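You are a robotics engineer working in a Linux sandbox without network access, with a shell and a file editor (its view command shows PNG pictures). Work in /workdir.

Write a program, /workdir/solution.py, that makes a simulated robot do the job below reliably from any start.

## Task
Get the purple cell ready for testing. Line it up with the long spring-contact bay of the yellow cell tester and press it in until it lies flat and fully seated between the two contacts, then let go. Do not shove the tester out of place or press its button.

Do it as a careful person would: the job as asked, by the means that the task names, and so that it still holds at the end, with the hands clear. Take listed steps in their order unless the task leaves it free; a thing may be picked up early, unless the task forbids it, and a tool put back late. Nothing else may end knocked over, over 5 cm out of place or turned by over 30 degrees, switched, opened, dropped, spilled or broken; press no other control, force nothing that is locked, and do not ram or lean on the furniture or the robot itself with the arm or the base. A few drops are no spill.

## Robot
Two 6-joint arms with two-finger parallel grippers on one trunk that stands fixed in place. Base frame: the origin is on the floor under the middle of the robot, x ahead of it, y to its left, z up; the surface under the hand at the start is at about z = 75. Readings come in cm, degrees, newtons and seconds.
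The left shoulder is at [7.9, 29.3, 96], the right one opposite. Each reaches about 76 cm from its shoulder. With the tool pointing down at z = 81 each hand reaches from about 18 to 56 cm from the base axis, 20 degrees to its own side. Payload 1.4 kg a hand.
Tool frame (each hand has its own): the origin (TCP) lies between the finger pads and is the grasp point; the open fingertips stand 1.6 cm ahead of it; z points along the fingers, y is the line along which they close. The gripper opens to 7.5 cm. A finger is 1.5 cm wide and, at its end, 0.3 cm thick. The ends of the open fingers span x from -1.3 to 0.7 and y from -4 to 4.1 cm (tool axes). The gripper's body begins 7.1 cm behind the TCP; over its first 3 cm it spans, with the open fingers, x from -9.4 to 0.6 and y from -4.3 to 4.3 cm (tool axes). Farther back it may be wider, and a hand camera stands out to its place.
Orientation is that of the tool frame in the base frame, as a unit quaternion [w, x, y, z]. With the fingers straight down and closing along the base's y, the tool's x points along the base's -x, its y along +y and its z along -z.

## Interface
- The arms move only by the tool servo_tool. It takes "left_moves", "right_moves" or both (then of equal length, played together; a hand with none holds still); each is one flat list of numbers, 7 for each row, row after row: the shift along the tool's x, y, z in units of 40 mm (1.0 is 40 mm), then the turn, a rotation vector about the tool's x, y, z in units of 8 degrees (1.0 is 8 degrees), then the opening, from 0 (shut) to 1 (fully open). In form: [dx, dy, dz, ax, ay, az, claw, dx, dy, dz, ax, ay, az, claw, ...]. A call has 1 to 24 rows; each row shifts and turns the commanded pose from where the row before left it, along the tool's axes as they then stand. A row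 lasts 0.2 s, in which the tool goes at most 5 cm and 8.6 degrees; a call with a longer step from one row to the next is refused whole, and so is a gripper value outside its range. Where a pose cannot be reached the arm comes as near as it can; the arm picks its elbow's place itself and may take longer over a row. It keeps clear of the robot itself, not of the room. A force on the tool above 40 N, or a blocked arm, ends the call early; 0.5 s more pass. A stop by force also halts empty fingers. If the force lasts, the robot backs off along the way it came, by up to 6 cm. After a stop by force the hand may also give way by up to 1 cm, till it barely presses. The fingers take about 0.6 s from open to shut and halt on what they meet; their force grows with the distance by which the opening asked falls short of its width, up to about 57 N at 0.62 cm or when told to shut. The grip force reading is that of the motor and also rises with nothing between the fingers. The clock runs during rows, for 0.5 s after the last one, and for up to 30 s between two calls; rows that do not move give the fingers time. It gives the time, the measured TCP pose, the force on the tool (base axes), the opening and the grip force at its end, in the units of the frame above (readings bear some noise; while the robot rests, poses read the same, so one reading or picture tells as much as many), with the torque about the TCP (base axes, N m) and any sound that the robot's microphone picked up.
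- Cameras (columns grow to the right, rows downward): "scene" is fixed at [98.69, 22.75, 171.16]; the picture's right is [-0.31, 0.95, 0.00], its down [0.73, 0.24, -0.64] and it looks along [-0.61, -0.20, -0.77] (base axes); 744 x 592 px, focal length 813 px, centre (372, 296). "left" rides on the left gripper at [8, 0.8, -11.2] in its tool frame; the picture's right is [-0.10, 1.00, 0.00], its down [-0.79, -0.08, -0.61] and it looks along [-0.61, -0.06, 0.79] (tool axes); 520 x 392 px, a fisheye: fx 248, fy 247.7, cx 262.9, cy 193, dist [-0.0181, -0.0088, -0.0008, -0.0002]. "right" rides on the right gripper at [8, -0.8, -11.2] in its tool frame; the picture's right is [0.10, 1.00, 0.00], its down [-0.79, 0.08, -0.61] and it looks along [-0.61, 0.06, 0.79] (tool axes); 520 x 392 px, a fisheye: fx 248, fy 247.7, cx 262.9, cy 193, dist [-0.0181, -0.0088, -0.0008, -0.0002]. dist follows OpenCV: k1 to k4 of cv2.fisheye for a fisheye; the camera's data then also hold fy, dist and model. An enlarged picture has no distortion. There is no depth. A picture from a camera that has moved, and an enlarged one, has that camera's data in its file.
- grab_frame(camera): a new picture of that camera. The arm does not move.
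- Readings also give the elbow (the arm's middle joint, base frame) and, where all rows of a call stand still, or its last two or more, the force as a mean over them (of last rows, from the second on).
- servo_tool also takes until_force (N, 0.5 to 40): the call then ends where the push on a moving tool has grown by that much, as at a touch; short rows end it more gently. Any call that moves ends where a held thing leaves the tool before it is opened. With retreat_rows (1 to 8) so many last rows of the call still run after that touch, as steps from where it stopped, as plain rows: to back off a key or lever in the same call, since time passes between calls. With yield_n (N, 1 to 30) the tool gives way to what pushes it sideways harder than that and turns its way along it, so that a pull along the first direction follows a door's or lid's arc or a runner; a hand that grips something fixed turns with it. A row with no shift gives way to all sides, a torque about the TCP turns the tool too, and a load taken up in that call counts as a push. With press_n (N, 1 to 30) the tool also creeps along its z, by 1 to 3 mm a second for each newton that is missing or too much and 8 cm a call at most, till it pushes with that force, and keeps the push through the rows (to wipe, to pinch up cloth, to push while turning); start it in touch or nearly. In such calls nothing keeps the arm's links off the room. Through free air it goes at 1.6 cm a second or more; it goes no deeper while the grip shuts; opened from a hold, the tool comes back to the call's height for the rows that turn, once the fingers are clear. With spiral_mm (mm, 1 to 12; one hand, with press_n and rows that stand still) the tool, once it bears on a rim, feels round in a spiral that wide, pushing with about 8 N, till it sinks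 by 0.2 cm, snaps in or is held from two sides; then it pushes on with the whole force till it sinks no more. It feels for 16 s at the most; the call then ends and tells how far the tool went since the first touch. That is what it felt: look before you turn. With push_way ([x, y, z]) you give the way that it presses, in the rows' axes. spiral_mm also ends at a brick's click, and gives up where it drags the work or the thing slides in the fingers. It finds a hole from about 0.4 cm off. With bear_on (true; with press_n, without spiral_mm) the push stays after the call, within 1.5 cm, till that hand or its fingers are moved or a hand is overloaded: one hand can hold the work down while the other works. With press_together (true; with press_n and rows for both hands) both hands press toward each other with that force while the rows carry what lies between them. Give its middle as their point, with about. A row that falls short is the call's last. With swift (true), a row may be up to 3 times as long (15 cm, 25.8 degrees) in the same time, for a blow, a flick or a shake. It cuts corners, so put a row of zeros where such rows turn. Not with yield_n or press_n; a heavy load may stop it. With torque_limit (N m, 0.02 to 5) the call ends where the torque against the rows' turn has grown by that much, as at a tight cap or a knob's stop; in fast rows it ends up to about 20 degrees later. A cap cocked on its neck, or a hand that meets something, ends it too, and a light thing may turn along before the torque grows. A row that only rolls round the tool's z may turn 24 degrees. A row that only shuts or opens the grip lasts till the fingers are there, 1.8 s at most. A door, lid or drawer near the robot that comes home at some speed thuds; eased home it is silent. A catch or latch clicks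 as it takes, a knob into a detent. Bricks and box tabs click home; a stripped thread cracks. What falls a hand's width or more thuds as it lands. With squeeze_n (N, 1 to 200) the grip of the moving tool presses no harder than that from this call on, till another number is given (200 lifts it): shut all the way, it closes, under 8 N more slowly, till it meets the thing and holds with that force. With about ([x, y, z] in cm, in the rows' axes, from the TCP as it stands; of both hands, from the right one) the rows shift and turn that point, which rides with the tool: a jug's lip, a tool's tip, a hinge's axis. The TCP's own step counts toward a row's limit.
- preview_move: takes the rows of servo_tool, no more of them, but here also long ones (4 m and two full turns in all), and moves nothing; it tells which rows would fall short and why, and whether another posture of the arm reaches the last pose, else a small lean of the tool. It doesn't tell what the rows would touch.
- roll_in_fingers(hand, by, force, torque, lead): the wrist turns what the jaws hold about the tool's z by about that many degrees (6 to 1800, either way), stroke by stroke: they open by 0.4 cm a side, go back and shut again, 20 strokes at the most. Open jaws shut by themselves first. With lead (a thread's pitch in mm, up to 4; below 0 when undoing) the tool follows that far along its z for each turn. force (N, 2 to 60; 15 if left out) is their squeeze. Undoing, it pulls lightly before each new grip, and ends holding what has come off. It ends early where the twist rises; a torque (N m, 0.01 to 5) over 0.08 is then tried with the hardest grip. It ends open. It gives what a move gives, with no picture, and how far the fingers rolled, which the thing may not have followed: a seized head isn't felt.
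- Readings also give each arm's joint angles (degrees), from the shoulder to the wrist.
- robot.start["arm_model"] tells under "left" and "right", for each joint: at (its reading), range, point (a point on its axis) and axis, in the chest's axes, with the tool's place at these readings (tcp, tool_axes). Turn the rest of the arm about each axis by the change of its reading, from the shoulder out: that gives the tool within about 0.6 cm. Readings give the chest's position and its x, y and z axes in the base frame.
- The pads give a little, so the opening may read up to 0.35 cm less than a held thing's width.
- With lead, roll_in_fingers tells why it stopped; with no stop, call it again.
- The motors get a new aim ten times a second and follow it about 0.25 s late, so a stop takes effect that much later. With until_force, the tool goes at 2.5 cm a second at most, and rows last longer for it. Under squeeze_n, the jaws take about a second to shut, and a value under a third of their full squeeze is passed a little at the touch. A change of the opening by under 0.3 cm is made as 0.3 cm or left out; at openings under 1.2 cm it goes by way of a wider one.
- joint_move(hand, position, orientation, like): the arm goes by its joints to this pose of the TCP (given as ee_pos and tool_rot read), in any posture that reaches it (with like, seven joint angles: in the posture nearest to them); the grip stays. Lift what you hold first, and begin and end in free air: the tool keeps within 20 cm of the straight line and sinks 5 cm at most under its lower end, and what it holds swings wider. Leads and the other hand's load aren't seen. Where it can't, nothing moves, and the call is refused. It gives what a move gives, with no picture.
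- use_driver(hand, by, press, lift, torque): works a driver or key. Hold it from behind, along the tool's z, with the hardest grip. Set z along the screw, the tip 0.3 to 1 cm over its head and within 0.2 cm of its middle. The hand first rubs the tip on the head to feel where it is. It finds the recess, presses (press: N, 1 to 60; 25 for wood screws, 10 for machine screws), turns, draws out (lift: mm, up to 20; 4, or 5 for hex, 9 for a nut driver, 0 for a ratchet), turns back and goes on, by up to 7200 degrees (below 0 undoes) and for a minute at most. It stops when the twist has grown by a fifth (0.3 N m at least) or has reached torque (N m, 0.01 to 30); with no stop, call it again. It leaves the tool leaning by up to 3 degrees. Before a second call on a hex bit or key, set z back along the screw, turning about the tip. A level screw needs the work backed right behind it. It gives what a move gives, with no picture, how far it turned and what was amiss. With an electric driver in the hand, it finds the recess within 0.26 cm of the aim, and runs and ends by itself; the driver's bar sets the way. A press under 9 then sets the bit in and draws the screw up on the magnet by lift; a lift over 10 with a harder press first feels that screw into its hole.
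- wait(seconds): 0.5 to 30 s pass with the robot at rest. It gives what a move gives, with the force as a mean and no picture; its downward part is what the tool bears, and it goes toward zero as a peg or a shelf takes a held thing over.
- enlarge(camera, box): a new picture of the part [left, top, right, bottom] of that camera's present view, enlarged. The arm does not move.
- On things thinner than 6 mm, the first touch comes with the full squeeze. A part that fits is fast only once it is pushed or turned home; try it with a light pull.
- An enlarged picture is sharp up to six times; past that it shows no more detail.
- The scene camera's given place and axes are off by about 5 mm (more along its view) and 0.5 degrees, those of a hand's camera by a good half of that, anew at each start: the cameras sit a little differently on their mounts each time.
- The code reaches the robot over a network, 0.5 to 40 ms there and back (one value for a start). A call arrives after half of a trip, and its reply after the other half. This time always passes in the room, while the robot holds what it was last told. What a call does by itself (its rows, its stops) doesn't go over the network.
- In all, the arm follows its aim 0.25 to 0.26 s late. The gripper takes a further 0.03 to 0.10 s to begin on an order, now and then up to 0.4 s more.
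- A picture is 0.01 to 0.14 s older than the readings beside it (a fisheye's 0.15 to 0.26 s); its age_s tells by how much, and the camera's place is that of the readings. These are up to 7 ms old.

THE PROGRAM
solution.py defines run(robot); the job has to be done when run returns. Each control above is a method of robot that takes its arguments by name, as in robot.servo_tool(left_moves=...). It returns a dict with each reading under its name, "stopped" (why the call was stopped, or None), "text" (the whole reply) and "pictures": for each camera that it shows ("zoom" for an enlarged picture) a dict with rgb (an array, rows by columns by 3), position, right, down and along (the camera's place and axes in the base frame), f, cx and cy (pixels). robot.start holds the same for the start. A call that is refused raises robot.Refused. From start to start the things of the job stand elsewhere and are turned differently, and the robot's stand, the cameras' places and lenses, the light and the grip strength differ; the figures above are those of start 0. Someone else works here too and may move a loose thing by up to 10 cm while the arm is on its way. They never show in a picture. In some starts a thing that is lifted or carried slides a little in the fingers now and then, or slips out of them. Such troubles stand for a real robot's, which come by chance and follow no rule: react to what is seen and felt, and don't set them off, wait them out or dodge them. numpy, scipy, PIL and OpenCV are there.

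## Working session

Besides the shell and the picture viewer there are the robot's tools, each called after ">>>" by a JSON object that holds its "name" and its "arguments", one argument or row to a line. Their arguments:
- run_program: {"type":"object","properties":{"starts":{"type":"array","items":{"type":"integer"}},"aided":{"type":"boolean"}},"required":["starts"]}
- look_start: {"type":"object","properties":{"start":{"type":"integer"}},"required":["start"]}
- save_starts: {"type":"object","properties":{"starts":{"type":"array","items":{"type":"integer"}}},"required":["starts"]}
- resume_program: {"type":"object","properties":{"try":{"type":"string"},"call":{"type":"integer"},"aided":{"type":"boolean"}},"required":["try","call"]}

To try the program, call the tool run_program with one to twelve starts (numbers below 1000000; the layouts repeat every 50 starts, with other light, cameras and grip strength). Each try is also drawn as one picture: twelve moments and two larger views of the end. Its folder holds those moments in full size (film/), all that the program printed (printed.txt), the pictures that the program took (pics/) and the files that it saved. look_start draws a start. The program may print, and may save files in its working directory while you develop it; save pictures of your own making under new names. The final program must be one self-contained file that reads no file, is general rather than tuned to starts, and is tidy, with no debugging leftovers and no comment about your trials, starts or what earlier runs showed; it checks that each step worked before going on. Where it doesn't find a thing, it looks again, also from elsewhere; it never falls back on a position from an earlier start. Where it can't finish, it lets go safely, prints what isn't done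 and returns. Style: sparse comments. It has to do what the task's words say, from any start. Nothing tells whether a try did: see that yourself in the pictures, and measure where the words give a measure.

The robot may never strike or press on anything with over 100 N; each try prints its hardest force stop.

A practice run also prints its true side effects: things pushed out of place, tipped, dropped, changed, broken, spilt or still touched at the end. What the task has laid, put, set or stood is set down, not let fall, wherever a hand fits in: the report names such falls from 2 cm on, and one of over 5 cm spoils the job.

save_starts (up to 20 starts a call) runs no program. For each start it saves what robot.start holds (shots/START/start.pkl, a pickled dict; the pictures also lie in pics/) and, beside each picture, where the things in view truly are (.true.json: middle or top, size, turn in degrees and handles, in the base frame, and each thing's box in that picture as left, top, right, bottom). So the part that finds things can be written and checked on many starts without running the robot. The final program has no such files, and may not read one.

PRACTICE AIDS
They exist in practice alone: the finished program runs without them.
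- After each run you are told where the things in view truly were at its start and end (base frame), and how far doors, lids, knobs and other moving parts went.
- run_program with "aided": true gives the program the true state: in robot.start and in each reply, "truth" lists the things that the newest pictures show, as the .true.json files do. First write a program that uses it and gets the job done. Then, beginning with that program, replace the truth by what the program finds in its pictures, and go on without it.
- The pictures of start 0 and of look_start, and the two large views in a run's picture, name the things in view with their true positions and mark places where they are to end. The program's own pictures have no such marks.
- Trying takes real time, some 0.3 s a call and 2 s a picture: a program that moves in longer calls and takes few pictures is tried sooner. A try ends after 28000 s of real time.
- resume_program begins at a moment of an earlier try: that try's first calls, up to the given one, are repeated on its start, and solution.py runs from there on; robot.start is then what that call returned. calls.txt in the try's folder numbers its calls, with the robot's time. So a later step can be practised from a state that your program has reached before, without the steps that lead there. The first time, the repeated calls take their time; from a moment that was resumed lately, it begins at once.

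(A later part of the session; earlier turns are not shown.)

```bash
cd /workdir; cat src/b2_find.py src/c_arm.py
```

```text
def find_tester(view, guess, turns):
    """The tester's pose in the base frame, looked for near a guess and within so many degrees of its turn."""
    T = inverse(view.place) @ guess
    if turns > 12:
        T = match_tester(view, T, range(-turns, turns, 10), (0.92, 1, 1.08), scale=5)
    if T is not None:
        T = match_tester(view, T, range(-9, 10, 3), (0.94, 1, 1.06))
    if T is None:
        return None
    T, agreeing = fit_tester(view, T, 5)
    log('  tester n', agreeing)
    return view.place @ T if agreeing > 280 and (view.place @ T)[2, 2] > 0.97 else None


def yellow_spots(view):
    """Guesses at the tester's pose, one for each large yellow patch."""
    spots = [view.on_level(patch.mean(0), TABLE + DECK, view.place) for patch in blobs(is_yellow(view.smooth), 9)[:4]]
    return [pose(p=spot - [0, 2.5, DECK]) for spot in spots]


def loose_cell(view, height):
    """The cell in the base frame, lying about level at about this height, or None."""
    for patch, guess in lying_cells(view, view.place, height):
        if view.inside(patch, 2).all():
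            rod, share = fit_cell(view, patch, guess, np.cross(UP, guess.axis), (9, 9, 3, 1, 0.1))
            log('  loose share', round(share, 2))
            if share > 0.45:
                return rod
    return None


def expected_cell(view, guess, side, doubts):
    """The cell in the base frame near a good guess, and the share of it seen; shade may split its patch."""
    rod = guess.seen_from(inverse(view.place))
    per_cm = view.f / rod.middle[2]
    line = view.pixels(rod.middle + np.outer(np.linspace(-2.2, 2.2, 12), rod.axis))
    patches = [patch for patch in blobs(is_purple(view.smooth), 0.2 * per_cm)
               if len(patch) > 0.08 * per_cm ** 2 and np.linalg.norm(line - patch.mean(0), axis=1).min() < 2 * per_cm]
    if sum(map(len, patches)) < 1.2 * per_cm ** 2:
        return guess, 0.0
    return fit_cell(view, np.vstack(patches), guess, unit(side - guess.axis * (side @ guess.axis)), doubts)


def plus_ahead(view, rod):
    """Above zero if the axis points to the plus end, which has a groove and toward which the print runs."""
    seen = rod.seen_from(inverse(view.place))
    along, angles = np.arange(-2.6, 2.601, 0.02), np.radians(np.arange(-60, 61, 3))
    ring = CELL_R * np.column_stack([np.cos(angles), np.sin(angles)]) @ seen.across()
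    skin = view.colours(view.pixels(seen.middle + ring[:, None] + along[:, None] * seen.axis))
    light = np.log(skin.mean(-1) + 5)
    ripple = np.median(np.abs(gaussian_filter1d(light, 1, axis=1) - gaussian_filter1d(light, 3, axis=1)), 0)
    ahead, behind = (ripple[np.abs(along - end) < 0.11].mean() + 0.001 for end in (2.14, -2.14))

    pale = skin[..., 1] / (skin[..., 2] + 10)
    ink = np.clip(pale - np.percentile(pale[:, np.abs(along) < 2.2], 30, axis=1, keepdims=True), 0, 0.3)
    ink = (ink - cv2.morphologyEx(ink, cv2.MORPH_OPEN, np.ones((1, 17))))[:, np.abs(along) < 2.05]
    ink = np.pad(cv2.blur(ink, (9, 3)), ((20, 20), (0, 0))).astype(np.float32)
    span = along[np.abs(along) < 1.91]
    words = np.zeros((33, len(span)), np.float32)
    for row, first, last in ((4, -1.58, -0.02), (4, 0.35, 1.08), (4, 1.27, 1.65), (18, -1.1, -0.22), (18, -0.05, 1.1)):
        words[row:row + 11, (span > first) & (span < last)] = 1
    words = (words - words.mean()) / np.linalg.norm(words - words.mean()) / (np.linalg.norm(ink) + 1)
    forth, back = (cv2.matchTemplate(ink, w.astype(np.float32), cv2.TM_CCORR).max() for w in (words, words[::-1, ::-1]))
    POL(view, rod, np.log(ahead / behind), 6 * (forth - back))
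    return np.log(ahead / behind) + 6 * (forth - back)


def bare_places(view, cell):
    """Places on the bare table round the cell, with room for the fingers; near and roomy ones first."""
    steps = np.arange(-100, 101) / 4
    x, y = np.meshgrid(steps, steps)
    grid = cell.middle * [1, 1, 0] + np.stack([x, y, TABLE + 0 * x], -1)
    pixels = view.pixels(apply(inverse(view.place), grid))
    colours = view.colours(pixels)
    light = cv2.GaussianBlur(np.log(colours + 25), (0, 0), 0.8)
    rough = np.hypot(*np.gradient(light, axis=(0, 1))).max(-1) > 0.1
    own = cv2.dilate((is_purple(colours) & (np.hypot(x, y) < 9)).astype(np.uint8), np.ones((11, 11))) > 0
    room = cv2.distanceTransform((~rough & view.inside(pixels) | own).astype(np.uint8), cv2.DIST_L2, 5) / 4
    labels = cv2.connectedComponents((room > 1.5).astype(np.uint8))[1]
    fit = (labels == np.bincount(labels[84:117, 84:117].ravel(), minlength=2)[1:].argmax() + 1) & (room > 3.5) & (x % 2 == 0) & (y % 2 == 0)
    DEBUG.update(rough=rough, fit=fit, top=view.colours(pixels))
    return grid[fit][np.argsort((np.hypot(x, y) - 4 * np.minimum(room, 7))[fit])] + CELL_R * UP
# ---------------------------------------------------------------- the arms

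class Chain:
    """Kinematics of one arm."""

    def __init__(self, start, name):
        model = start["arm_model"][name]
        chest = pose(np.array(start["chest axes"]).T, start["chest position"])
        self.used = [i for i, axis in enumerate(model["axis"]) if np.linalg.norm(axis) > 0.5]
        self.home = np.radians(model["at"])[self.used]
        self.limits = np.radians(model["range"])[self.used]
        self.points = apply(chest, model["point"])[self.used]
        self.axes = unit(np.array(model["axis"])[self.used] @ chest[:3, :3].T)
        self.tool = chest @ pose(Rotation.from_matrix(np.array(model["tool_axes"]).T).as_matrix(), model["tcp"])

    def forward(self, q):
        """The tool's pose and the Jacobian."""
        T, points, axes = np.eye(4), [], []
        for point, axis, angle in zip(self.points, self.axes, q - self.home):
            points.append(apply(T, point))
            axes.append(T[:3, :3] @ axis)
            R = turn(axis * angle)
            T = T @ pose(R, point - R @ point)
        T, axes = T @ self.tool, np.array(axes)
        return T, np.vstack([np.cross(axes, T[:3, 3] - np.array(points)).T, axes.T])

    def solve(self, target, q=None):
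        """Joint angles for a pose, or None."""
        if q is None:
            q = self.home.copy()
            q[5] = 0
            for joint in (0, 5):
                T = self.forward(q)[0]
                a, b = (self.outward(T), self.outward(target)) if joint == 0 else (T[:3, 0], target[:3, 0])
                way = self.forward(q)[1][5, joint]
                q[joint] += np.sign(way) * np.arctan2(np.cross(a, b)[2], a[:2] @ b[:2])
            q = np.clip(q, *self.limits.T)
        weights, last = np.array([1, 1, 1, 20, 20, 20]), np.inf
        for count in range(40):
            T, J = self.forward(q)
            miss, J = weights * gap(T, target), weights[:, None] * J
            size = np.linalg.norm(miss)
            if size < 0.01 or count > 5 and size > 0.97 * last:
                return q if size < 0.01 else None
            step = np.linalg.solve(J.T @ J + 0.3 * np.eye(6), J.T @ miss)
            q, last = np.clip(q + step * min(1, 0.5 / np.abs(step).max()), *self.limits.T), size
        return None

    def outward(self, T):
        return unit((T[:3, 3] - self.points[0]) * [1, 1, 0])

    def above(self, T, height):
        """A pose higher up and a little nearer, where the arm is stretched no more."""
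        return shifted(T, height * (UP - 0.3 * self.outward(T)))

    def at_ease(self, T, spare=1.0):
        """Whether the pose is reached with room to spare for corrections."""
        q = self.solve(shifted(T, spare * (1.5 * self.outward(T) + 1.5 * UP)))
        margin = spare * np.radians([6, 6, 15, 6, 6, 8])
        return q is not None and bool(np.all((q > self.limits[:, 0] + margin) & (q < self.limits[:, 1] - margin)))

    def route(self, start, q, goal):
        """Poses from start to goal as the joints would go, but changing height evenly and never overstretched."""
        last = self.solve(goal)
        if last is None:
            raise Trouble("a pose is out of reach")
        way = []
        for share in np.linspace(0, 1, int(np.degrees(np.abs(last - q).max()) / 10) + 2)[1:-1]:
            angles = q + share * (last - q)
            T = self.forward(angles)[0]
            T[2, 3] = start[2, 3] + share * (goal[2, 3] - start[2, 3])
            for _ in range(10):
                if self.solve(shifted(T, 0.5 * self.outward(T)), angles) is not None:
                    break
                T = shifted(T, -0.5 * self.outward(T))
            way.append(T)
        return [*way, goal]
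```

```bash
cd /workdir; cat src/d_hand.py src/z_dev.py
```

```text
class Camera:
    def __init__(self, robot, name, carrier=lambda: np.eye(4)):
        self.robot, self.name, self.carrier = robot, name, carrier
        self.picture = robot.start["pictures"][name]
        self.mount = inverse(carrier()) @ camera_pose(self.picture)
        self.size = np.array(self.picture["rgb"].shape[1::-1])

    def enlarge(self, low, high):
        low = np.clip(low, 0, self.size - 30)
        box = [int(v) for v in (*low, *np.clip(high, low + 30, self.size))]
        return View(self.robot.enlarge(camera=self.name, box=box)["pictures"]["zoom"])

    def look(self, centre, radius):
        """An enlarged picture of a ball given in the base frame."""
        centre = apply(inverse(self.carrier() @ self.mount), centre)
        right = unit(np.cross([0, 1, 0], centre))
        down = np.cross(unit(centre), right)
        rim = raw_pixels(self.picture, centre + radius * np.array([right, -right, down, -down]))
        return self.enlarge(rim.min(0), rim.max(0))

    def look_round(self):
        return self.enlarge(0 * self.size, self.size)


class Hand:
    """One arm with its gripper and camera. aim is the commanded pose, which the soft arm trails."""

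    STIFFNESS = np.array([80, 80, 80, 10, 10, 10]) * 100.0
    DRAG = {1: (-0.9, 0.6), 4: (-0.2, 0.2)}
    RELIEF = np.array([1, 0.6, 0, 0, 0.5, 0.5])

    def __init__(self, robot, name):
        self.robot, self.name = robot, name
        self.chain = Chain(robot.start, name)
        self.reading = robot.start
        self.aim, self.opening = self.tool, 7.5
        self.camera = Camera(robot, name, lambda: self.tool)
        self.tips = np.array([-0.3, 0.0, 1.7])
        self.held, self.heard, self.lost = None, "", False

    @property
    def tool(self):
        w, x, y, z = self.reading[self.name + "_tool_rot"]
        return pose(Rotation.from_quat([x, y, z, w]).as_matrix(), self.reading[self.name + "_ee_pos"])

    @property
    def joints(self):
        return np.radians(self.reading[self.name + "_joint angles"])[self.chain.used]

    @property
    def width(self):
        return self.reading[self.name + "_opening"]

    @property
    def pinch(self):
        return self.tips - [0, 0, 0.65]

    def holds(self):
        return self.opening == 0 and 0.95 < self.width < 1.75

    def send(self, poses, step=3.0, rest=1, **options):
        """Command these poses one after the other, in rows of at most step."""
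        claw, rows = float(np.clip(self.opening / 7.5, 0, 1)), []
        for T in poses:
            g = gap(self.aim, T)
            count = int(np.ceil(max(np.linalg.norm(g[:3]) / step, np.degrees(np.linalg.norm(g[3:])) / 7, 0.1)))
            for i in range(count):
                R = moved(self.aim, g * i / count)[:3, :3]
                rows.append([*(g[:3] @ R / 4 / count), *(np.degrees(g[3:] @ R) / 8 / count), claw])
            self.aim = T
        rows += [[0, 0, 0, 0, 0, 0, claw]] * rest
        for i in range(0, len(rows), 24):
            moves = {self.name + "_moves": [float(v) for row in rows[i:i + 24] for v in row]}
            self.reading = self.robot.servo_tool(**moves, **options)
            self.heard += str(self.reading.get("heard") or "")
            if self.reading["stopped"] or "out of reach" in self.reading["text"]:
                self.aim, self.lost = self.tool, True
                raise Trouble(f"the {self.name} arm was stopped: {self.reading['stopped'] or 'out of reach'}")

    def open(self, width):
        self.opening = width
        self.send([], rest=3)

    def shut(self):
        self.opening = 0
        self.send([], rest=5, squeeze_n=25)

    def jump(self, T):
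        """Through free air by the joints; this also makes the aim known anew."""
        x, y, z, w = Rotation.from_matrix(T[:3, :3]).as_quat()
        self.reading = self.robot.joint_move(hand=self.name, position=[float(v) for v in T[:3, 3]],
                                             orientation=[float(w), float(x), float(y), float(z)])
        self.aim, self.lost = T, False

    def travel(self, T, *then, step=3.0):
        q = self.chain.solve(self.aim, self.joints)
        self.send([*self.chain.route(self.aim, self.joints if q is None else q, T), *then], step, rest=2)

    def lead(self):
        """How far each joint's aim is ahead of the joint."""
        return np.linalg.solve(self.chain.forward(self.joints)[1], gap(self.tool, self.aim))

    def offset(self, T, angles):
        """The pose T changed as the tool would be by these turns of the joints."""
        q = self.joints
        return moved(T, gap(self.chain.forward(q)[0], self.chain.forward(q + angles)[0]))

    def jacobian(self, point):
        T, J = self.chain.forward(self.joints)
        return np.vstack([J[:3] + np.cross(J[3:].T, T[:3, :3] @ point).T, J[3:]])

    def nudge(self, point, shift, twist=np.zeros(3), joints=ALL, rest=1):
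        """A small move of a point of the tool by these joints; the tool is left rather free to roll about its x axis.

        The big joints move by jerks, so the shoulder is left out of very small moves, and joints that are
        left out are relieved so that they don't creep.
        """
        weights, used = np.eye(6), np.isin(range(6), joints)
        weights[3:, 3:] = np.diag([1, 5, 5]) @ self.tool[:3, :3].T
        if joints == WRIST:
            weights[2, 2] = 0.05
        J, wanted, lead = weights @ self.jacobian(point), weights @ np.r_[shift, twist], self.lead()
        damping = np.diag(np.where(used, [1, 1, 12, 1, 1, 0.3], 1e9))
        change = np.linalg.solve(J.T @ J + damping, J.T @ wanted)
        if abs(change[1]) < np.radians(0.15):
            damping[1, 1] = 1e9
            change = np.linalg.solve(J.T @ J + damping, J.T @ wanted)
        slack = np.where(used, 0, self.RELIEF * (np.radians([0, -0.15, 0, 0, 0, 0]) - lead))
        for joint, (back, forth) in self.DRAG.items():
            if change[joint] > np.radians(0.08):
                slack[joint] = max(0, np.radians(forth) - lead[joint])
            elif change[joint] < -np.radians(0.08):
                slack[joint] = min(0, np.radians(back) - lead[joint])
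        count = int(np.linalg.norm(shift) / 0.45) + 1
        self.send([self.offset(self.aim, slack + change * (i + 1) / count) for i in range(count)], rest=rest)

    def steer(self, point, goal, R=None, within=(0.15, 0.35), tries=5):
        """Nudge a point of the tool to a goal, within a level and an upright tolerance."""
        for _ in range(tries):
            miss = goal - apply(self.tool, point)
            twist = np.zeros(3) if R is None else turn_vector(R @ self.tool[:3, :3].T)
            if abs(miss[2]) < within[1]:
                miss[2] = 0
            if np.linalg.norm(miss) < within[0] and np.linalg.norm(twist) < np.radians(2.5):
                return
            self.nudge(point, miss, twist)

    def bearing(self):
        """The upward force on the tool, in newtons."""
        return self.reading.get(self.name + "_mean force", self.reading[self.name + "_ft_force"])[2]

    def push(self, point, force):
        """Bear straight down with this force. Each joint is aimed by its own give, so that the tool doesn't skid."""
        give = self.jacobian(point)[:3].T @ (-force * UP) / self.STIFFNESS
        count = int(force / 2) + 1
        self.send([self.offset(self.aim, give * (i + 1) / count) for i in range(count)], rest=3)

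    def ease(self):
        """Stop bearing on anything, without moving."""
        lead = self.lead()
        count = int(np.linalg.norm(gap(self.tool, self.aim)[:3]) / 0.8) + 1
        self.send([self.offset(self.tool, lead * (1 - (i + 1) / count)) for i in range(count)])


# ---- development hooks
np.set_printoptions(precision=2, suppress=True, linewidth=220)
OFFSET = np.zeros(3)
STATE = {}
_LOG = []
def log(*a):
    _LOG.append(' '.join(str(x) for x in a))
    open('log.txt', 'a').write(f"[{STATE.get('n', 0)}] " + _LOG[-1] + '\n')
class Spy:
    def __init__(s, r):
        s._r = r; s.start = r.start; s.Refused = r.Refused; s.note(r.start); STATE['n'] = 0
        if not all(k in (r.start.get('pictures') or {}) for k in ('left', 'right', 'scene')):
            s.start = dict(r.start); s.start['pictures'] = {}
            for k in ('left', 'right', 'scene'):
                o = r.grab_frame(camera=k); s.start['pictures'][k] = o['pictures'][k]; s.note(o)
    def note(s, o):
        for t in o.get('truth') or []:
            if t['name'] == 'lithium cell' and (('cell' not in STATE and abs(t['centre'][2] - 75.7) < .06) or 'cell' in STATE and s.mine(t, o)):
                STATE['cell'] = t
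            if t['name'] == 'tester bay': STATE['bay'] = t
    def mine(s, t, o):
        others = [u for u in o['truth'] if u['name'] in ('remote control', 'cell tray')]
        STATE.setdefault('others', {}).update({u['name']: u['centre'] for u in others})
        b = np.array(STATE['bay']['top'][:2]) if 'bay' in STATE else np.array([50, 4])
        if 'b0' not in STATE: STATE['b0'] = b
        return all(np.linalg.norm(np.array(t['centre'][:2]) - STATE['b0'] - d) > 1.5 for d in ([-9.5, -26.3], [-26.9, -46]))
    def __getattr__(s, k):
        f = getattr(s._r, k)
        def call(**a):
            STATE['n'] += 1
            o = f(**a); s.note(o)
            if o.get('stopped'): log('STOPPED', o['stopped'], o.get('heard'))
            return o
        return call
def TRUE():
    if 'cell' not in STATE or 'bay' not in STATE: return ''
    c, b = STATE['cell'], STATE['bay']
    d = (np.array(c['centre']) - [*b['top'][:2], 75]) @ turn(UP * np.radians(b['yaw']))
    return f"TRUE {d} yaw {c['yaw']} bay {b['top'][:2]} {b['yaw']}"
DEBUG = {}
def POL(view, rod, groove, text):
    s = 0
    if 'cell' in STATE:
        a = np.radians(STATE['cell']['yaw']); s = np.sign(rod.axis @ [np.cos(a), np.sin(a), 0])
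        import pickle
        if s * (groove + text) < 0.7:
            pickle.dump(dict(rgb=view.rgb, f=view.f, centre=view.centre, place=view.place, middle=rod.middle, axis=rod.axis, sign=s), open(f"pol_{STATE['n']:03d}.pkl", 'wb'))
    log(f'  POL {"true" if s else "raw"} groove {(s or 1) * groove:.2f} text {(s or 1) * text:.2f}')
_run = run
def run(robot):
    import traceback
    try:
        _run(Spy(robot))
    except Exception:
        log(traceback.format_exc()); print(traceback.format_exc()[-600:])
    print(TRUE())
```

```bash
cd /workdir; cat src/e_job.py
```

```text
# ---------------------------------------------------------------- planning

class Grip:
    """A way to hold the cell: with the hand's camera over the plus end (side 1) or the minus end (-1)."""

    def __init__(self, hand, side, pitch, roll=0):
        self.hand, self.side, self.pitch, self.roll = hand, side, pitch, roll

    def on(self, cell):
        R = facing(self.side * cell.axis, self.roll, self.pitch)
        return pose(R, cell.middle - R @ self.hand.pinch)

    def leaning_to(self, cell, most, spare=1.0):
        """This grip with the least roll that reaches the cell, or None."""
        outward = self.hand.chain.outward(pose(p=cell.middle))
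        way = 1 if facing(self.side * cell.axis, 10)[:3, 2] @ outward > 0 else -1
        for roll in way * np.arange(0, most + 1, 4):
            grip = Grip(self.hand, self.side, self.pitch, roll)
            if self.hand.chain.at_ease(grip.on(cell), spare):
                return grip
        return None


def possible_grips(hands, cell, most_pitch, most_roll, spare):
    """Grips that reach the cell, the most upright first."""
    grips = [Grip(hand, side, pitch).leaning_to(cell, most_roll, spare)
             for hand in hands for side in (1, -1) for pitch in range(-most_pitch, most_pitch + 1, 4)]
    return sorted((grip for grip in grips if grip), key=lambda grip: abs(grip.pitch) + abs(grip.roll))


def best_grip(grips, goal, most_roll, spare):
    """Of these grips, the one that brings the cell to the goal with the least leaning in all."""
    best, least = None, np.inf
    for grip in grips:
        cost = abs(grip.pitch) + abs(grip.roll)
        there = grip.leaning_to(goal, most_roll, spare) if cost < least else None
        if there and cost + 0.5 * abs(there.roll) < least:
            best, least = grip, cost + 0.5 * abs(there.roll)
    return best


# ---------------------------------------------------------------- the job

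class Job:
    def __init__(self, robot):
        self.robot = robot
        self.hands = [Hand(robot, "left"), Hand(robot, "right")]
        self.scene = Camera(robot, "scene")
        self.tester = self.cell = self.taken_from = None
        self.sureness, self.spare, self.floor = 0.0, 1.0, TABLE

    @property
    def bay(self):
        return Rod(apply(self.tester, [SEAT_X, 0, SEAT]), self.tester[:3, 0])

    @property
    def mouth(self):
        return Rod(self.bay.middle + 1.5 * UP, self.bay.axis)

    def over_tester(self, point, margin=0.0):
        x, y, _ = apply(inverse(self.tester), point)
        return abs(x) < 3.8 + margin and abs(y - 2.55) < 4.05 + margin

    def in_bay(self):
        """Whether the cell lies between the contacts, the right way round."""
        rod = self.cell.seen_from(inverse(self.tester))
        x, y, z = rod.middle
        return (abs(x - SEAT_X) < 0.3 and abs(y) < 0.5 and rod.axis[0] > 0 and abs(rod.axis[1]) < 0.15
                and z + CELL_HALF * abs(rod.axis[2]) < ENTERED)

    def seated(self):
        rod = self.cell.seen_from(inverse(self.tester))
        return self.in_bay() and abs(rod.middle[1]) < 0.2 and rod.middle[2] + CELL_HALF * abs(rod.axis[2]) < SEAT + 0.25

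    # ------------------------------------------------------------ finding

    def note_cell(self, view, rod):
        """Take this as the cell, its axis toward the plus end; earlier views count if it has kept its place."""
        if self.cell is None or abs(rod.axis @ self.cell.axis) < 0.9 or np.linalg.norm(rod.middle - self.cell.middle) > 4:
            self.sureness = 0.0
        else:
            rod = rod.toward(self.cell.axis)
        sureness = 0.7 * self.sureness + plus_ahead(view, rod)
        self.cell, self.sureness = rod.toward(sureness * rod.axis), abs(sureness)
        log('cell', self.cell.middle, self.cell.axis, round(self.sureness, 1))

    def spot_tester(self, camera, whole):
        for guess in yellow_spots(whole):
            tester = find_tester(camera.look(apply(guess, [0, 2.5, DECK]), 8), guess, 180)
            if tester is not None:
                eye = whole.place[:3, 3]
                origin = eye + (tester[:3, 3] - eye) * (eye[2] - TABLE) / (eye[2] - tester[2, 3])
                self.tester = pose(turn_onto(tester[:3, 2], UP) @ tester[:3, :3], origin)
                log('tester', self.tester[:3, 3], self.tester[:3, 0])
                return True
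        return False

    def spot_cell(self, camera, whole):
        for _, guess in lying_cells(whole, whole.place, TABLE + CELL_R):
            view = camera.look(guess.middle, 5)
            for patch, guess in lying_cells(view, view.place, TABLE + CELL_R)[:1]:
                rod = loose_cell(view, patch, guess)
                if rod is not None:
                    ends = view.pixels(apply(inverse(view.place), rod.middle + np.outer([-2, 2], rod.axis)))
                    a, b = view.on_level(ends, TABLE + SEAT + 0.3, view.place)
                    if not self.over_tester((a + b) / 2):
                        a, b = view.on_level(ends, TABLE + CELL_R, view.place)
                    self.note_cell(view, rod)
                    self.cell = Rod((a + b) / 2, b - a).toward(self.cell.axis)
                    return True
        return False

    def park(self, hand):
        place = hand.chain.points[0] * [1, 1.15, 0] + [19, 0, TABLE + 23]
        if not hand.held and np.linalg.norm(hand.tool[:3, 3] - place) > 3:
            hand.jump(pose(facing([-1, 0]), place))

    def outlooks(self):
        """Cameras to look with: that of the scene, then the hands' from several places."""
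        yield self.scene
        for hand in self.hands:
            if hand.held:
                yield hand.camera
            self.park(hand)
        yield self.scene
        for hand in () if any(hand.held for hand in self.hands) else self.hands:
            foot = hand.chain.points[0] * [1, 1, 0]
            for angle in (40, 15, 65):
                outward = turn(-np.sign(foot[1]) * np.radians(angle) * UP)[:, 0]
                hand.jump(pose(facing(np.cross(UP, outward)), foot + 38 * outward + (TABLE + 15) * UP))
                yield hand.camera
            self.park(hand)

    def survey(self, need_cell):
        need_tester = True
        for camera in self.outlooks():
            whole = camera.look_round()
            need_tester = need_tester and not self.spot_tester(camera, whole)
            need_cell = need_cell and (need_tester or not self.spot_cell(camera, whole))
            if not need_tester and not need_cell:
                return
        raise Trouble(f"the {'tester' if need_tester else 'cell'} is not to be seen")

    def see_tester(self, hand):
        view = hand.camera.look(apply(self.tester, [0, 1.8, 2]), 5.5)
        tester = find_tester(view, self.tester, 0)
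        if tester is None:
            raise Trouble("the tester is not where it was")
        self.tester = tester
        return view

    def see_on_tester(self, hand):
        """The tester and the cell on it, from one picture."""
        guess = self.cell.seen_from(inverse(self.tester))
        view = self.see_tester(hand)
        self.cell = guess.seen_from(self.tester)
        rod, share = expected_cell(view, self.cell)
        if share < 0.35:
            raise Trouble("the cell is not where it was")
        self.note_cell(view, rod)
        log('on tester', self.cell.seen_from(inverse(self.tester)).middle, self.cell.seen_from(inverse(self.tester)).axis, round(share, 2), TRUE())

    def see_loose(self, hand, radius):
        if self.over_tester(self.cell.middle, 1):
            return self.see_on_tester(hand)
        for radius in (radius, 13):
            view = hand.camera.look(self.cell.middle, radius)
            for patch, guess in lying_cells(view, view.place, self.cell.middle[2]):
                rod = loose_cell(view, patch, guess)
                if rod is not None:
                    return self.note_cell(view, rod)
        raise Trouble("the cell is not where it was")

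    def see_held(self, hand, view=None):
        """Find the cell in the fingers anew, for it may have slid."""
        if hand.holds():
            view = view or hand.camera.look(apply(hand.tool, hand.pinch), 4)
            rod, share = expected_cell(view, hand.held.seen_from(hand.tool), 0.3)
            hand.held = rod.seen_from(inverse(hand.tool))
            log('  held', hand.held.middle, hand.held.axis, round(share, 2), hand.width)
            if share > 0.2 and np.linalg.norm(hand.held.middle - hand.pinch) < 3:
                return rod
        raise Trouble("the cell is not in the fingers")

    # ------------------------------------------------------------ picking up

    def plan(self):
        """A grip, and where to lay the cell for a new grip if none takes it straight to the bay."""
        on_tester = self.over_tester(self.cell.middle)
        grips = possible_grips(self.hands, self.cell, 12, 36 if on_tester else 12, self.spare)
        grip = best_grip(grips, self.mouth, 36, self.spare)
        if grip:
            return grip, None
        grips = grips or possible_grips(self.hands, self.cell, 32, 20, 0.5)
        for hand in self.hands:
            self.park(hand)
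        bearers = [hand for hand in self.hands if best_grip([Grip(hand, 1, 0), Grip(hand, -1, 0)], self.mouth, 36, self.spare)]
        for place in bare_places(self.scene.look_round(), self.cell) if grips else ():
            near = [hand for hand in bearers if 25 < np.linalg.norm((place - hand.chain.points[0])[:2]) < 51]
            for angle in (0, 180, 60, -60, 120, -120) if near else ():
                there = Rod(place, turn(np.radians(angle) * UP) @ self.bay.axis)
                if best_grip(possible_grips(near, there, 0, 0, self.spare + 0.7), self.mouth, 36, self.spare):
                    grip = best_grip(grips[:8], there, 8, self.spare)
                    if grip:
                        return grip, there
        raise Trouble("no hand can bring the cell to the bay")

    def approach(self, grip):
        hand, chain = grip.hand, grip.hand.chain
        for other in self.hands:
            if other is not hand:
                self.park(other)
        hand.opening = 3.0
        T = grip.on(self.cell)
        hand.travel(chain.above(T, 8), chain.above(T, 5))
        for _ in range(3):
            self.see_loose(hand, 6)
            change, T = gap(T, grip.on(self.cell)), grip.on(self.cell)
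            if not chain.at_ease(T, 0.2):
                self.spare += 0.3
                raise Trouble("the cell is out of reach")
            if np.linalg.norm(change[:2]) < 2.5 and np.linalg.norm(change[3:]) < 0.25:
                hand.send([shifted(T, 2.4 * UP)], 1.5, rest=2)
                return self.see_loose(hand, 4)
            hand.travel(chain.above(T, 5))
        raise Trouble("the cell does not keep its place")

    def touch_down(self, hand, point, goal):
        """Lower till the tool comes to rest on something, keeping a point of it over the goal."""
        stalls = 0
        for _ in range(14):
            before = apply(hand.tool, point)
            hand.nudge(point, (goal - before) * [1, 1, 0] - 0.4 * UP)
            log('  down', apply(hand.tool, point) - goal, np.degrees(hand.lead()), hand.bearing())
            stalls = stalls + 1 if before[2] - apply(hand.tool, point)[2] < 0.1 else 0
            if stalls > 1 and hand.bearing() > 2.8 or stalls > 2:
                return hand.ease()
        raise Trouble("the fingers met nothing")

    def pick(self, grip):
        hand, cell = grip.hand, self.cell
        R = turn_onto(unit(cell.axis * [1, 1, 0]), cell.axis) @ grip.on(cell)[:3, :3]
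        hand.steer(hand.pinch, cell.middle + 1.6 * UP, R, (0.2, 0.5))
        hand.steer(hand.pinch, cell.middle + 0.7 * UP, R, (0.2, 0.3), 2)
        height = apply(inverse(self.tester), cell.middle)[2] if self.over_tester(cell.middle) else CELL_R
        if height > RAIL:
            hand.open(2.2)
            hand.steer(hand.pinch, cell.middle + max(0.2, 2.5 - height) * UP, R, (0.15, 0.12))
        else:
            self.taken_from = cell
            self.touch_down(hand, hand.pinch, cell.middle)
            if abs(grip.roll) > 5:
                hand.open(2.0)
                self.touch_down(hand, hand.pinch, cell.middle)
        width = hand.opening
        hand.shut()
        log('shut', hand.width, apply(hand.tool, hand.pinch) - cell.middle)
        hand.held = Rod(hand.pinch, R.T @ cell.axis)
        self.floor = self.see_held(hand).middle[2] - height
        middle = hand.held.middle
        if height < RAIL:
            depth = (CELL_R - (width / 2 + 0.3) * abs(R[2, 1]) - 0.4 * abs(R[2, 0])) / abs(R[2, 2])
            hand.tips = np.array([hand.tips[0], middle[1], middle[2] + depth])
        hand.nudge(middle, 1.5 * UP)
        hand.send([hand.chain.above(hand.aim, self.floor + CARRY - apply(hand.aim, middle)[2])], 1.5)
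        self.see_held(hand)

    def carry(self, hand, goal, most_roll):
        """Bring the held cell level above the goal; gives the grip that it then has."""
        side = np.sign(hand.held.axis[0])
        pitch = np.degrees(np.arcsin(side * hand.held.axis[2]))
        grip = Grip(hand, side, pitch).leaning_to(goal, most_roll) or Grip(hand, side, pitch).leaning_to(goal, most_roll, 0.4)
        if grip is None:
            raise Trouble("the cell cannot be brought there with this grip")
        log('carry', side, grip.roll, pitch)
        R = grip.on(goal)[:3, :3]
        hand.travel(pose(R, np.r_[goal.middle[:2], self.floor + CARRY] - R @ hand.held.middle), step=2.0)
        return grip

    def let_go(self, hand):
        self.cell, hand.held = hand.held.seen_from(hand.tool), None
        hand.open(2.1)
        start, back = apply(hand.tool, hand.tips), -hand.tool[:3, 2]
        for rise in (0.9, 1.9):
            hand.nudge(hand.tips, start + rise * back - apply(hand.tool, hand.tips))
        hand.open(3.5)

    def set_down(self, hand, place):
        self.carry(hand, place, 20)
        self.see_held(hand)
        hand.steer(hand.held.middle, np.r_[place.middle[:2], self.floor + 2.2], None, (0.5, 0.5), 3)
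        self.touch_down(hand, hand.held.middle, place.middle)
        self.let_go(hand)

    # ------------------------------------------------------------ putting in

    def insert(self, hand):
        """Lower the cell between the contacts, watching it and the tester in the same picture, and let go."""
        low = 2.4 + 0.008 * abs(self.carry(hand, self.mouth, 44).roll)
        bias, stalls, sank_from = -0.01, 0, None
        for _ in range(70):
            cell = self.see_held(hand, self.see_tester(hand))
            middle, axes = hand.held.middle, self.tester[:3, :3]
            x, y, z = apply(inverse(self.tester), cell.middle) - [SEAT_X + bias, 0, 0]
            twist = turn_vector(turn_onto(cell.axis, self.bay.axis))
            skew = np.degrees(np.linalg.norm(twist))
            stalls = stalls + 1 if sank_from is not None and sank_from - z < 0.1 else 0
            sank_from = None
            log('at', np.array([x + bias, y, z]), np.degrees(twist @ axes), 'lead', np.degrees(hand.lead()), hand.bearing(), TRUE())
            if z < ENTERED and abs(x) < 0.3 and abs(y) < 0.5:
                if z < low + 0.1 or stalls > 1:
                    hand.ease()
                    return self.let_go(hand)
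                sank_from = z
                hand.nudge(middle, axes @ [0, -y, -np.clip(z - low, 0.2, 0.35)], joints=PLANE, rest=2)
            elif z < 3.15 and (stalls > 1 or abs(x) > 0.09 or abs(y) > 0.4):
                log('blocked', x + bias, z)
                if stalls > 1 and abs(x) < 0.09:
                    bias = np.clip(x + bias - 0.09 * np.sign(x + bias + 0.01), -0.14, 0.1)
                hand.ease()
                hand.nudge(middle, axes @ [0, 0, 3.55 - z], joints=PLANE, rest=2)
            elif z > 3.95 or abs(x) > 0.35 or abs(y) > 0.5 or skew > 2.5:
                height = max(3.6, z - 0.8) if np.hypot(x, y) < 0.8 else max(z, 3.9)
                hand.nudge(middle, axes @ [-x, -y, height - z], twist, rest=2)
            elif z > 3.15 and (abs(x) > 0.05 or abs(y) > 0.25):
                hand.nudge(middle, axes @ [-x, -y, 0], twist * UP, WRIST, rest=2)
            else:
                sank_from = z
                hand.nudge(middle, axes @ [0, -y, -np.clip(z - 2.7, 0.35, 0.6)], joints=PLANE, rest=2)
        raise Trouble("the cell would not line up with the bay")

    def press(self, hand, force):
        """Press on the cell, nearer its higher end, with the tips of the nearly shut fingers astride its back."""
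        R, astride = hand.tool[:3, :3], hand.tips + [0, 0, 0.5]
        slope = self.cell.axis @ self.tester[:3, 2]
        goal = self.cell.middle + np.clip(8 * slope, -1, 1) * self.cell.axis
        hand.steer(astride, goal - 0.8 * R[:, 2], R, (0.15, 0.3))
        hand.open(0.9)
        hand.steer(astride, goal - 0.5 * R[:, 2], R, (0.12, 0.35))
        log('astride', (apply(hand.tool, astride) - goal) @ self.tester[:3, :3], hand.width, TRUE())
        hand.heard = ""
        hand.nudge(astride, goal - apply(hand.tool, astride) - 0.3 * UP)
        log('touch', (apply(hand.tool, astride) - goal) @ self.tester[:3, :3], np.degrees(hand.lead()), hand.bearing(), hand.heard, TRUE())
        hand.push(astride, force)
        log('pushed', (apply(hand.tool, astride) - goal) @ self.tester[:3, :3], np.degrees(hand.lead()), hand.bearing(), hand.heard, hand.width, TRUE())
        hand.ease()
        start = apply(hand.tool, astride)
        for rise in (0.9, 1.8):
            hand.nudge(astride, start + rise * unit(UP - R[:, 2]) - apply(hand.tool, astride))
        hand.open(3.5)

    def seat(self, hand):
        self.see_on_tester(hand)
        for force in (13, 19, 27):
            if not self.in_bay():
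                raise Trouble("the cell does not lie between the contacts")
            self.press(hand, force)
            self.see_on_tester(hand)
            if self.seated():
                return
        raise Trouble("the cell does not go all the way in")

    # ------------------------------------------------------------ the whole

    def attempt(self):
        """Whether the cell is seated; it is not if it was only laid elsewhere."""
        hand = next((hand for hand in self.hands if hand.held), None)
        self.survey(need_cell=hand is None)
        if hand is None:
            grip, place = self.plan()
            hand = grip.hand
            log('plan', hand.name, grip.side, grip.roll, grip.pitch, place and (place.middle, place.axis))
            self.approach(grip)
            if not self.in_bay():
                self.pick(grip)
            if hand.held and place:
                self.set_down(hand, place)
                return False
        if hand.held:
            self.insert(hand)
        self.seat(hand)
        return True

    def withdraw(self):
        """Bring the hands up into free air; a held cell only as high as it is carried."""
        for hand in self.hands:
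            if not hand.holds():
                hand.held = None
            if hand.tool[2, 3] < TABLE + 11:
                if hand.held:
                    rise = self.floor + CARRY - apply(hand.tool, hand.held.middle)[2]
                    hand.send([shifted(hand.aim, max(rise, 0) * UP)], 1.0)
                else:
                    if hand.width > 0.95 and hand.opening < 2:
                        hand.open(2.4)
                    hand.send([hand.chain.above(hand.aim, 3), hand.chain.above(hand.aim, TABLE + 14 - hand.tool[2, 3])])
            if hand.lost:
                hand.jump(hand.tool)

    def run(self):
        problem = None
        for _ in range(10):
            try:
                self.withdraw()
                if self.attempt():
                    self.withdraw()
                    print("The cell is seated in the tester.")
                    return
            except (Trouble, self.robot.Refused) as trouble:
                problem = trouble
                log('TROUBLE', trouble, TRUE())
                print('TROUBLE', trouble)
        print(f"Not done: the cell is not seated, because {problem}.")


def run(robot):
    Job(robot).run()
```

```bash
cd /workdir; cat lg.sh; cat t9.py; cat ds.py; ls runs | tail -30; cat t5.py t8.py
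```

```text
#!/bin/bash
# lg.sh dir [from] [to] [extra filter]
awk -v a=${2:-0} -v b=${3:-9999} '{n=substr($1,2,length($1)-2)+0; if(n>=a&&n<=b)print}' runs/$1/log.txt | grep -v "tester n\|loose share\|POL${4:+\|$4}" | sed 's/ bay \[.*//; s/the commanded pose.*//; s/  */ /g' | cut -c1-170
exec(open('/workdir/ds.py').read())
MOUNT={}
def tool_of(v,name='left'):
    k=1 if name=='left' else -1
    m=pose(Rotation.from_matrix(np.array([[-0.10*k,1,0],[-.79,-.08*k,-.61],[-.61,-.06*k,.79]]).T).as_matrix(),[8,.8*k,-11.2]); return v.place@inverse(m)
FREE=(0.6,0.25,0.6,0.04,0.15); TRACK=(0.015,0.1,0.4,0.03,0.15)
for run in sorted(sum([glob.glob(f'runs/{a}*') for a in sys.argv[1:]],[])):
    gauge=None; rows=[]; tester=None; name='left'
    for c,f,ls in samples(run):
        h=[l for l in ls if l.strip().startswith('held')]; at=[l for l in ls if l.startswith('at ')]
        if not h: gauge=None if not at else gauge; continue
        v=View(pic(f)); tool=tool_of(v); m,a=vec(h[0])[:2]
        if gauge is None: gauge=Rod([-.3,0,1.05],[np.sign(a[0]),0,0]); last=gauge
        if not at:
            r,s=expected_cell(v,gauge.seen_from(tool),tool[:3,1],FREE); gauge=last=r.seen_from(inverse(tool)); rows.append(f'  G{c} {gauge.middle} {gauge.axis[2]:.2f} s{s:.2f}'); continue
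        true=vec(at[0])[3]; old=vec(at[0])[0]
        # tester pose from the logged numbers
        if 'tp' not in dir() or tp[0]!=run: 
            g=yellow_spots(v)[0]; T=find_tester(v,g,180); tp=(run,T)
        T=find_tester(v,tp[1],0) if tp[1] is not None else None
        if T is None: T=find_tester(v,yellow_spots(v)[0],180)
        if T is None: continue
        tp=(run,T); o=[]
        for D,G in((FREE,last),(TRACK,Rod(last.middle*[0,1,1]+gauge.middle*[1,0,0],last.axis))):
            r,s=expected_cell(v,G.seen_from(tool),tool[:3,1],D); e=apply(inverse(T),r.middle)-[SEAT_X,0,0]-true; o+=[e[0],e[2],r.seen_from(inverse(tool)).axis[2],s]
        last=r.seen_from(inverse(tool))
        rows.append(np.r_[(old-true)[[0,2]],o,last.middle[2]-gauge.middle[2]])
    print(run); acc=[]
    for r in rows+['']:
        if isinstance(r,str):
            if acc: A=np.array(acc); print('    n',len(A),'mean',A.mean(0),'\n         sd  ',A.std(0)); acc=[]
            if r: print(r,end='')
        else: acc.append(r)
    print()
import pickle,json,glob,re,os,sys
exec(open('solution.py').read())
def log(*a): pass
def POL(*a): pass
def pic(f):
    j=json.load(open(f[:-4]+'.json')); j['rgb']=cv2.imread(f)[...,::-1]; return j
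def samples(run):
    """(call, file, tool pose or None, log lines of that call)"""
    calls=[int(l.split()[0]) for l in open(run+'/calls.txt') if 'enlarge' in l]
    files=sorted(glob.glob(run+'/pics/*.json')); zooms=[f for f in files if 'zoom' in f]
    L={}
    for l in open(run+'/log.txt'):
        m=re.match(r'\[(\d+)\] (.*)',l)
        if m: L.setdefault(int(m[1]),[]).append(m[2])
    for c,z in zip(calls,zooms): yield c,z[:-5]+'.png',L.get(c,[])
def vec(s): return [np.array(x.split(),float) for x in re.findall(r'\[([-\d\. e]+)\]',s)]
def draw(view,rods,patch=None,text=''):
    im=np.clip(view.rgb*1.3,0,255).astype(np.uint8)[...,::-1].copy()
    if patch is not None: cv2.polylines(im,[cv2.convexHull(patch.astype(np.int32))],True,(255,255,0))
    for rod,col in zip(rods,((0,0,255),(0,255,0),(0,255,255))):
        for p in view.pixels(cell_outline(rod.seen_from(inverse(view.place)))[0]): cv2.circle(im,tuple(int(v) for v in np.clip(p,-9,2000)),1,col,-1)
    cv2.putText(im,text,(3,18),0,.6,(0,255,0),1); return cv2.resize(im,(400,400),interpolation=cv2.INTER_AREA)
def sheet(T,cols=5,out='pics/m.png'):
    while len(T)%cols: T.append(0*T[0])
    cv2.imwrite(out,np.vstack([np.hstack(T[i:i+cols]) for i in range(0,len(T),cols)]))
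002_start1
004_start3
004_start4
005_start4
006_start10
007_start0
008_start0
009_start4
010_start4
011_start4
012_start4
013_start0
014_start10
014_start23
014_start27
014_start3
014_start4
014_start8
015_start3
016_start1
016_start23
016_start27
016_start3
016_start36
016_start5
017_start27
018_start27
import pickle,json,time
exec(open('solution.py').read())
def log(*a): pass
class R: pass
for s in (1,17,27,36):
    d=pickle.load(open(f'shots/{s}/start.pkl','rb')); th=json.load(open(f'shots/{s}/pics/000_scene.true.json'))['things']
    c=[t for t in th if t['name']=='lithium cell' and t['centre'][2]<75.8][0]; bay=[t for t in th if t['name']=='tester bay'][0]['top']
    a=np.radians(c['yaw']); ax=np.array([np.cos(a),np.sin(a),0]); r=R(); r.start=d
    t0=time.time(); j=Job(r); j.tester=pose(turn(UP*np.pi/4),[*bay[:2],75]); j.cell=Rod(c['centre'],ax)
    j.park=lambda h:None; j.scene.look_round=lambda:View(d['pictures']['scene'])
    try:
        g,p=j.plan(); print(s,g.hand.name,g.side,g.roll,g.pitch,p and (j.cell.middle,p.middle,p.axis),round(time.time()-t0,1),end=' | ' if s%4<3 else '\n')
    except Trouble as e: print(s,e)
for h in j.hands:
    foot=h.chain.points[0]*[1,1,0]
    for angle in (40,15,65):
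        outward = turn(-np.sign(foot[1]) * np.radians(angle) * UP)[:, 0]
        T=pose(facing(np.cross(UP, outward)), foot + 38 * outward + (TABLE + 15) * UP); print(T[:3,3],h.chain.at_ease(T,.3))
print(np.degrees(h.chain.limits).T)
rng=np.random.default_rng(0)
for s in (1,17,23,27,31,36,8,24,21,38)*3:
    d=pickle.load(open(f'shots/{s}/start.pkl','rb')); th=json.load(open(f'shots/{s}/pics/000_scene.true.json'))['things']
    c=[t for t in th if t['name']=='lithium cell' and t['centre'][2]<75.8][0]; bay=[t for t in th if t['name']=='tester bay'][0]['top']
    a=rng.uniform(0,6.28); b=rng.uniform(-1.5,.3); ax=np.array([np.cos(a),np.sin(a),0]); r=R(); r.start=d
    t0=time.time(); j=Job(r); j.tester=pose(turn(UP*np.pi/4),[*bay[:2],75]); j.cell=Rod(c['centre']+8*np.array([np.cos(b),np.sin(b),0]),ax)
    j.park=lambda h:None; j.scene.look_round=lambda:View(d['pictures']['scene'])
    try:
        g,p=j.plan(); print(s,g.hand.name,g.side,g.roll,g.pitch,j.cell.middle,p and (p.middle,p.axis),round(time.time()-t0,1))
    except Trouble as e: print(s,e,j.cell.middle,round(time.time()-t0,1))
import pickle,json,time,glob
exec(open('solution.py').read())
def log(*a): pass
def POL(v,r,g,t): print(round(g,2),round(t,2),end=' | ')
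def mk(d):
    v=View.__new__(View); v.rgb=d['rgb']; v.f=d['f']; v.centre=d['centre']; v.place=d['place']; v.smooth=cv2.GaussianBlur(v.rgb.astype(np.float32),(0,0),1.0); return v
for f in sorted(glob.glob('runs/01[34]*/pol_*.pkl')):
    d=pickle.load(open(f,'rb')); plus_ahead(mk(d),Rod(d['middle'],d['axis']*d['sign']))
T=[]
for s in range(0,40):
    d=pickle.load(open(f'shots/{s}/start.pkl','rb')); th=json.load(open(f'shots/{s}/pics/000_scene.true.json'))['things']
    c=[t for t in th if t['name']=='lithium cell' and t['centre'][2]<75.8][0]
    v=View(d['pictures']['scene']); L=lying_cells(v,v.place,75.7)
    cell=L[0][1] if L else Rod(c['centre'],[1,0,0])
    P=bare_places(v,cell)
    im=DEBUG['top'].astype(np.uint8).copy(); im[DEBUG['rough']]=(255,0,0); im[cv2.dilate(DEBUG['fit'].astype(np.uint8),np.ones((3,3)))>0]=(0,255,0)
    im=im[...,::-1].copy(); cv2.putText(im,str(s),(2,12),0,.45,(255,255,0)); T.append(im)
cv2.imwrite('pics/m.png',np.vstack([np.hstack(T[i:i+8]) for i in range(0,40,8)]))
```

```bash
cd /workdir; ./lg.sh runs/016_start3 | head -120; cat runs/016_start3/calls.txt | head -30
```

```text
1 0.1 s enlarge
2 0.1 s enlarge
3 0.4 s enlarge
4 1.6 s joint_move
5 5.8 s servo_tool
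6 5.8 s enlarge
7 7.4 s servo_tool
8 7.4 s enlarge
9 8.8 s servo_tool
10 9.8 s servo_tool
11 10.7 s servo_tool
12 12.0 s servo_tool
13 13.0 s servo_tool
14 13.9 s servo_tool
15 14.8 s servo_tool
16 15.8 s servo_tool
17 17.1 s servo_tool
18 19.6 s servo_tool
19 19.6 s enlarge
20 21.2 s servo_tool
21 22.4 s servo_tool
22 22.4 s enlarge
23 27.8 s servo_tool
24 31.9 s servo_tool
25 31.9 s enlarge
26 33.5 s servo_tool
27 33.5 s enlarge
28 35.0 s servo_tool
29 35.1 s enlarge
30 36.4 s servo_toolawk: fatal: cannot open file `runs/runs/016_start3/log.txt' for reading: No such file or directory
```

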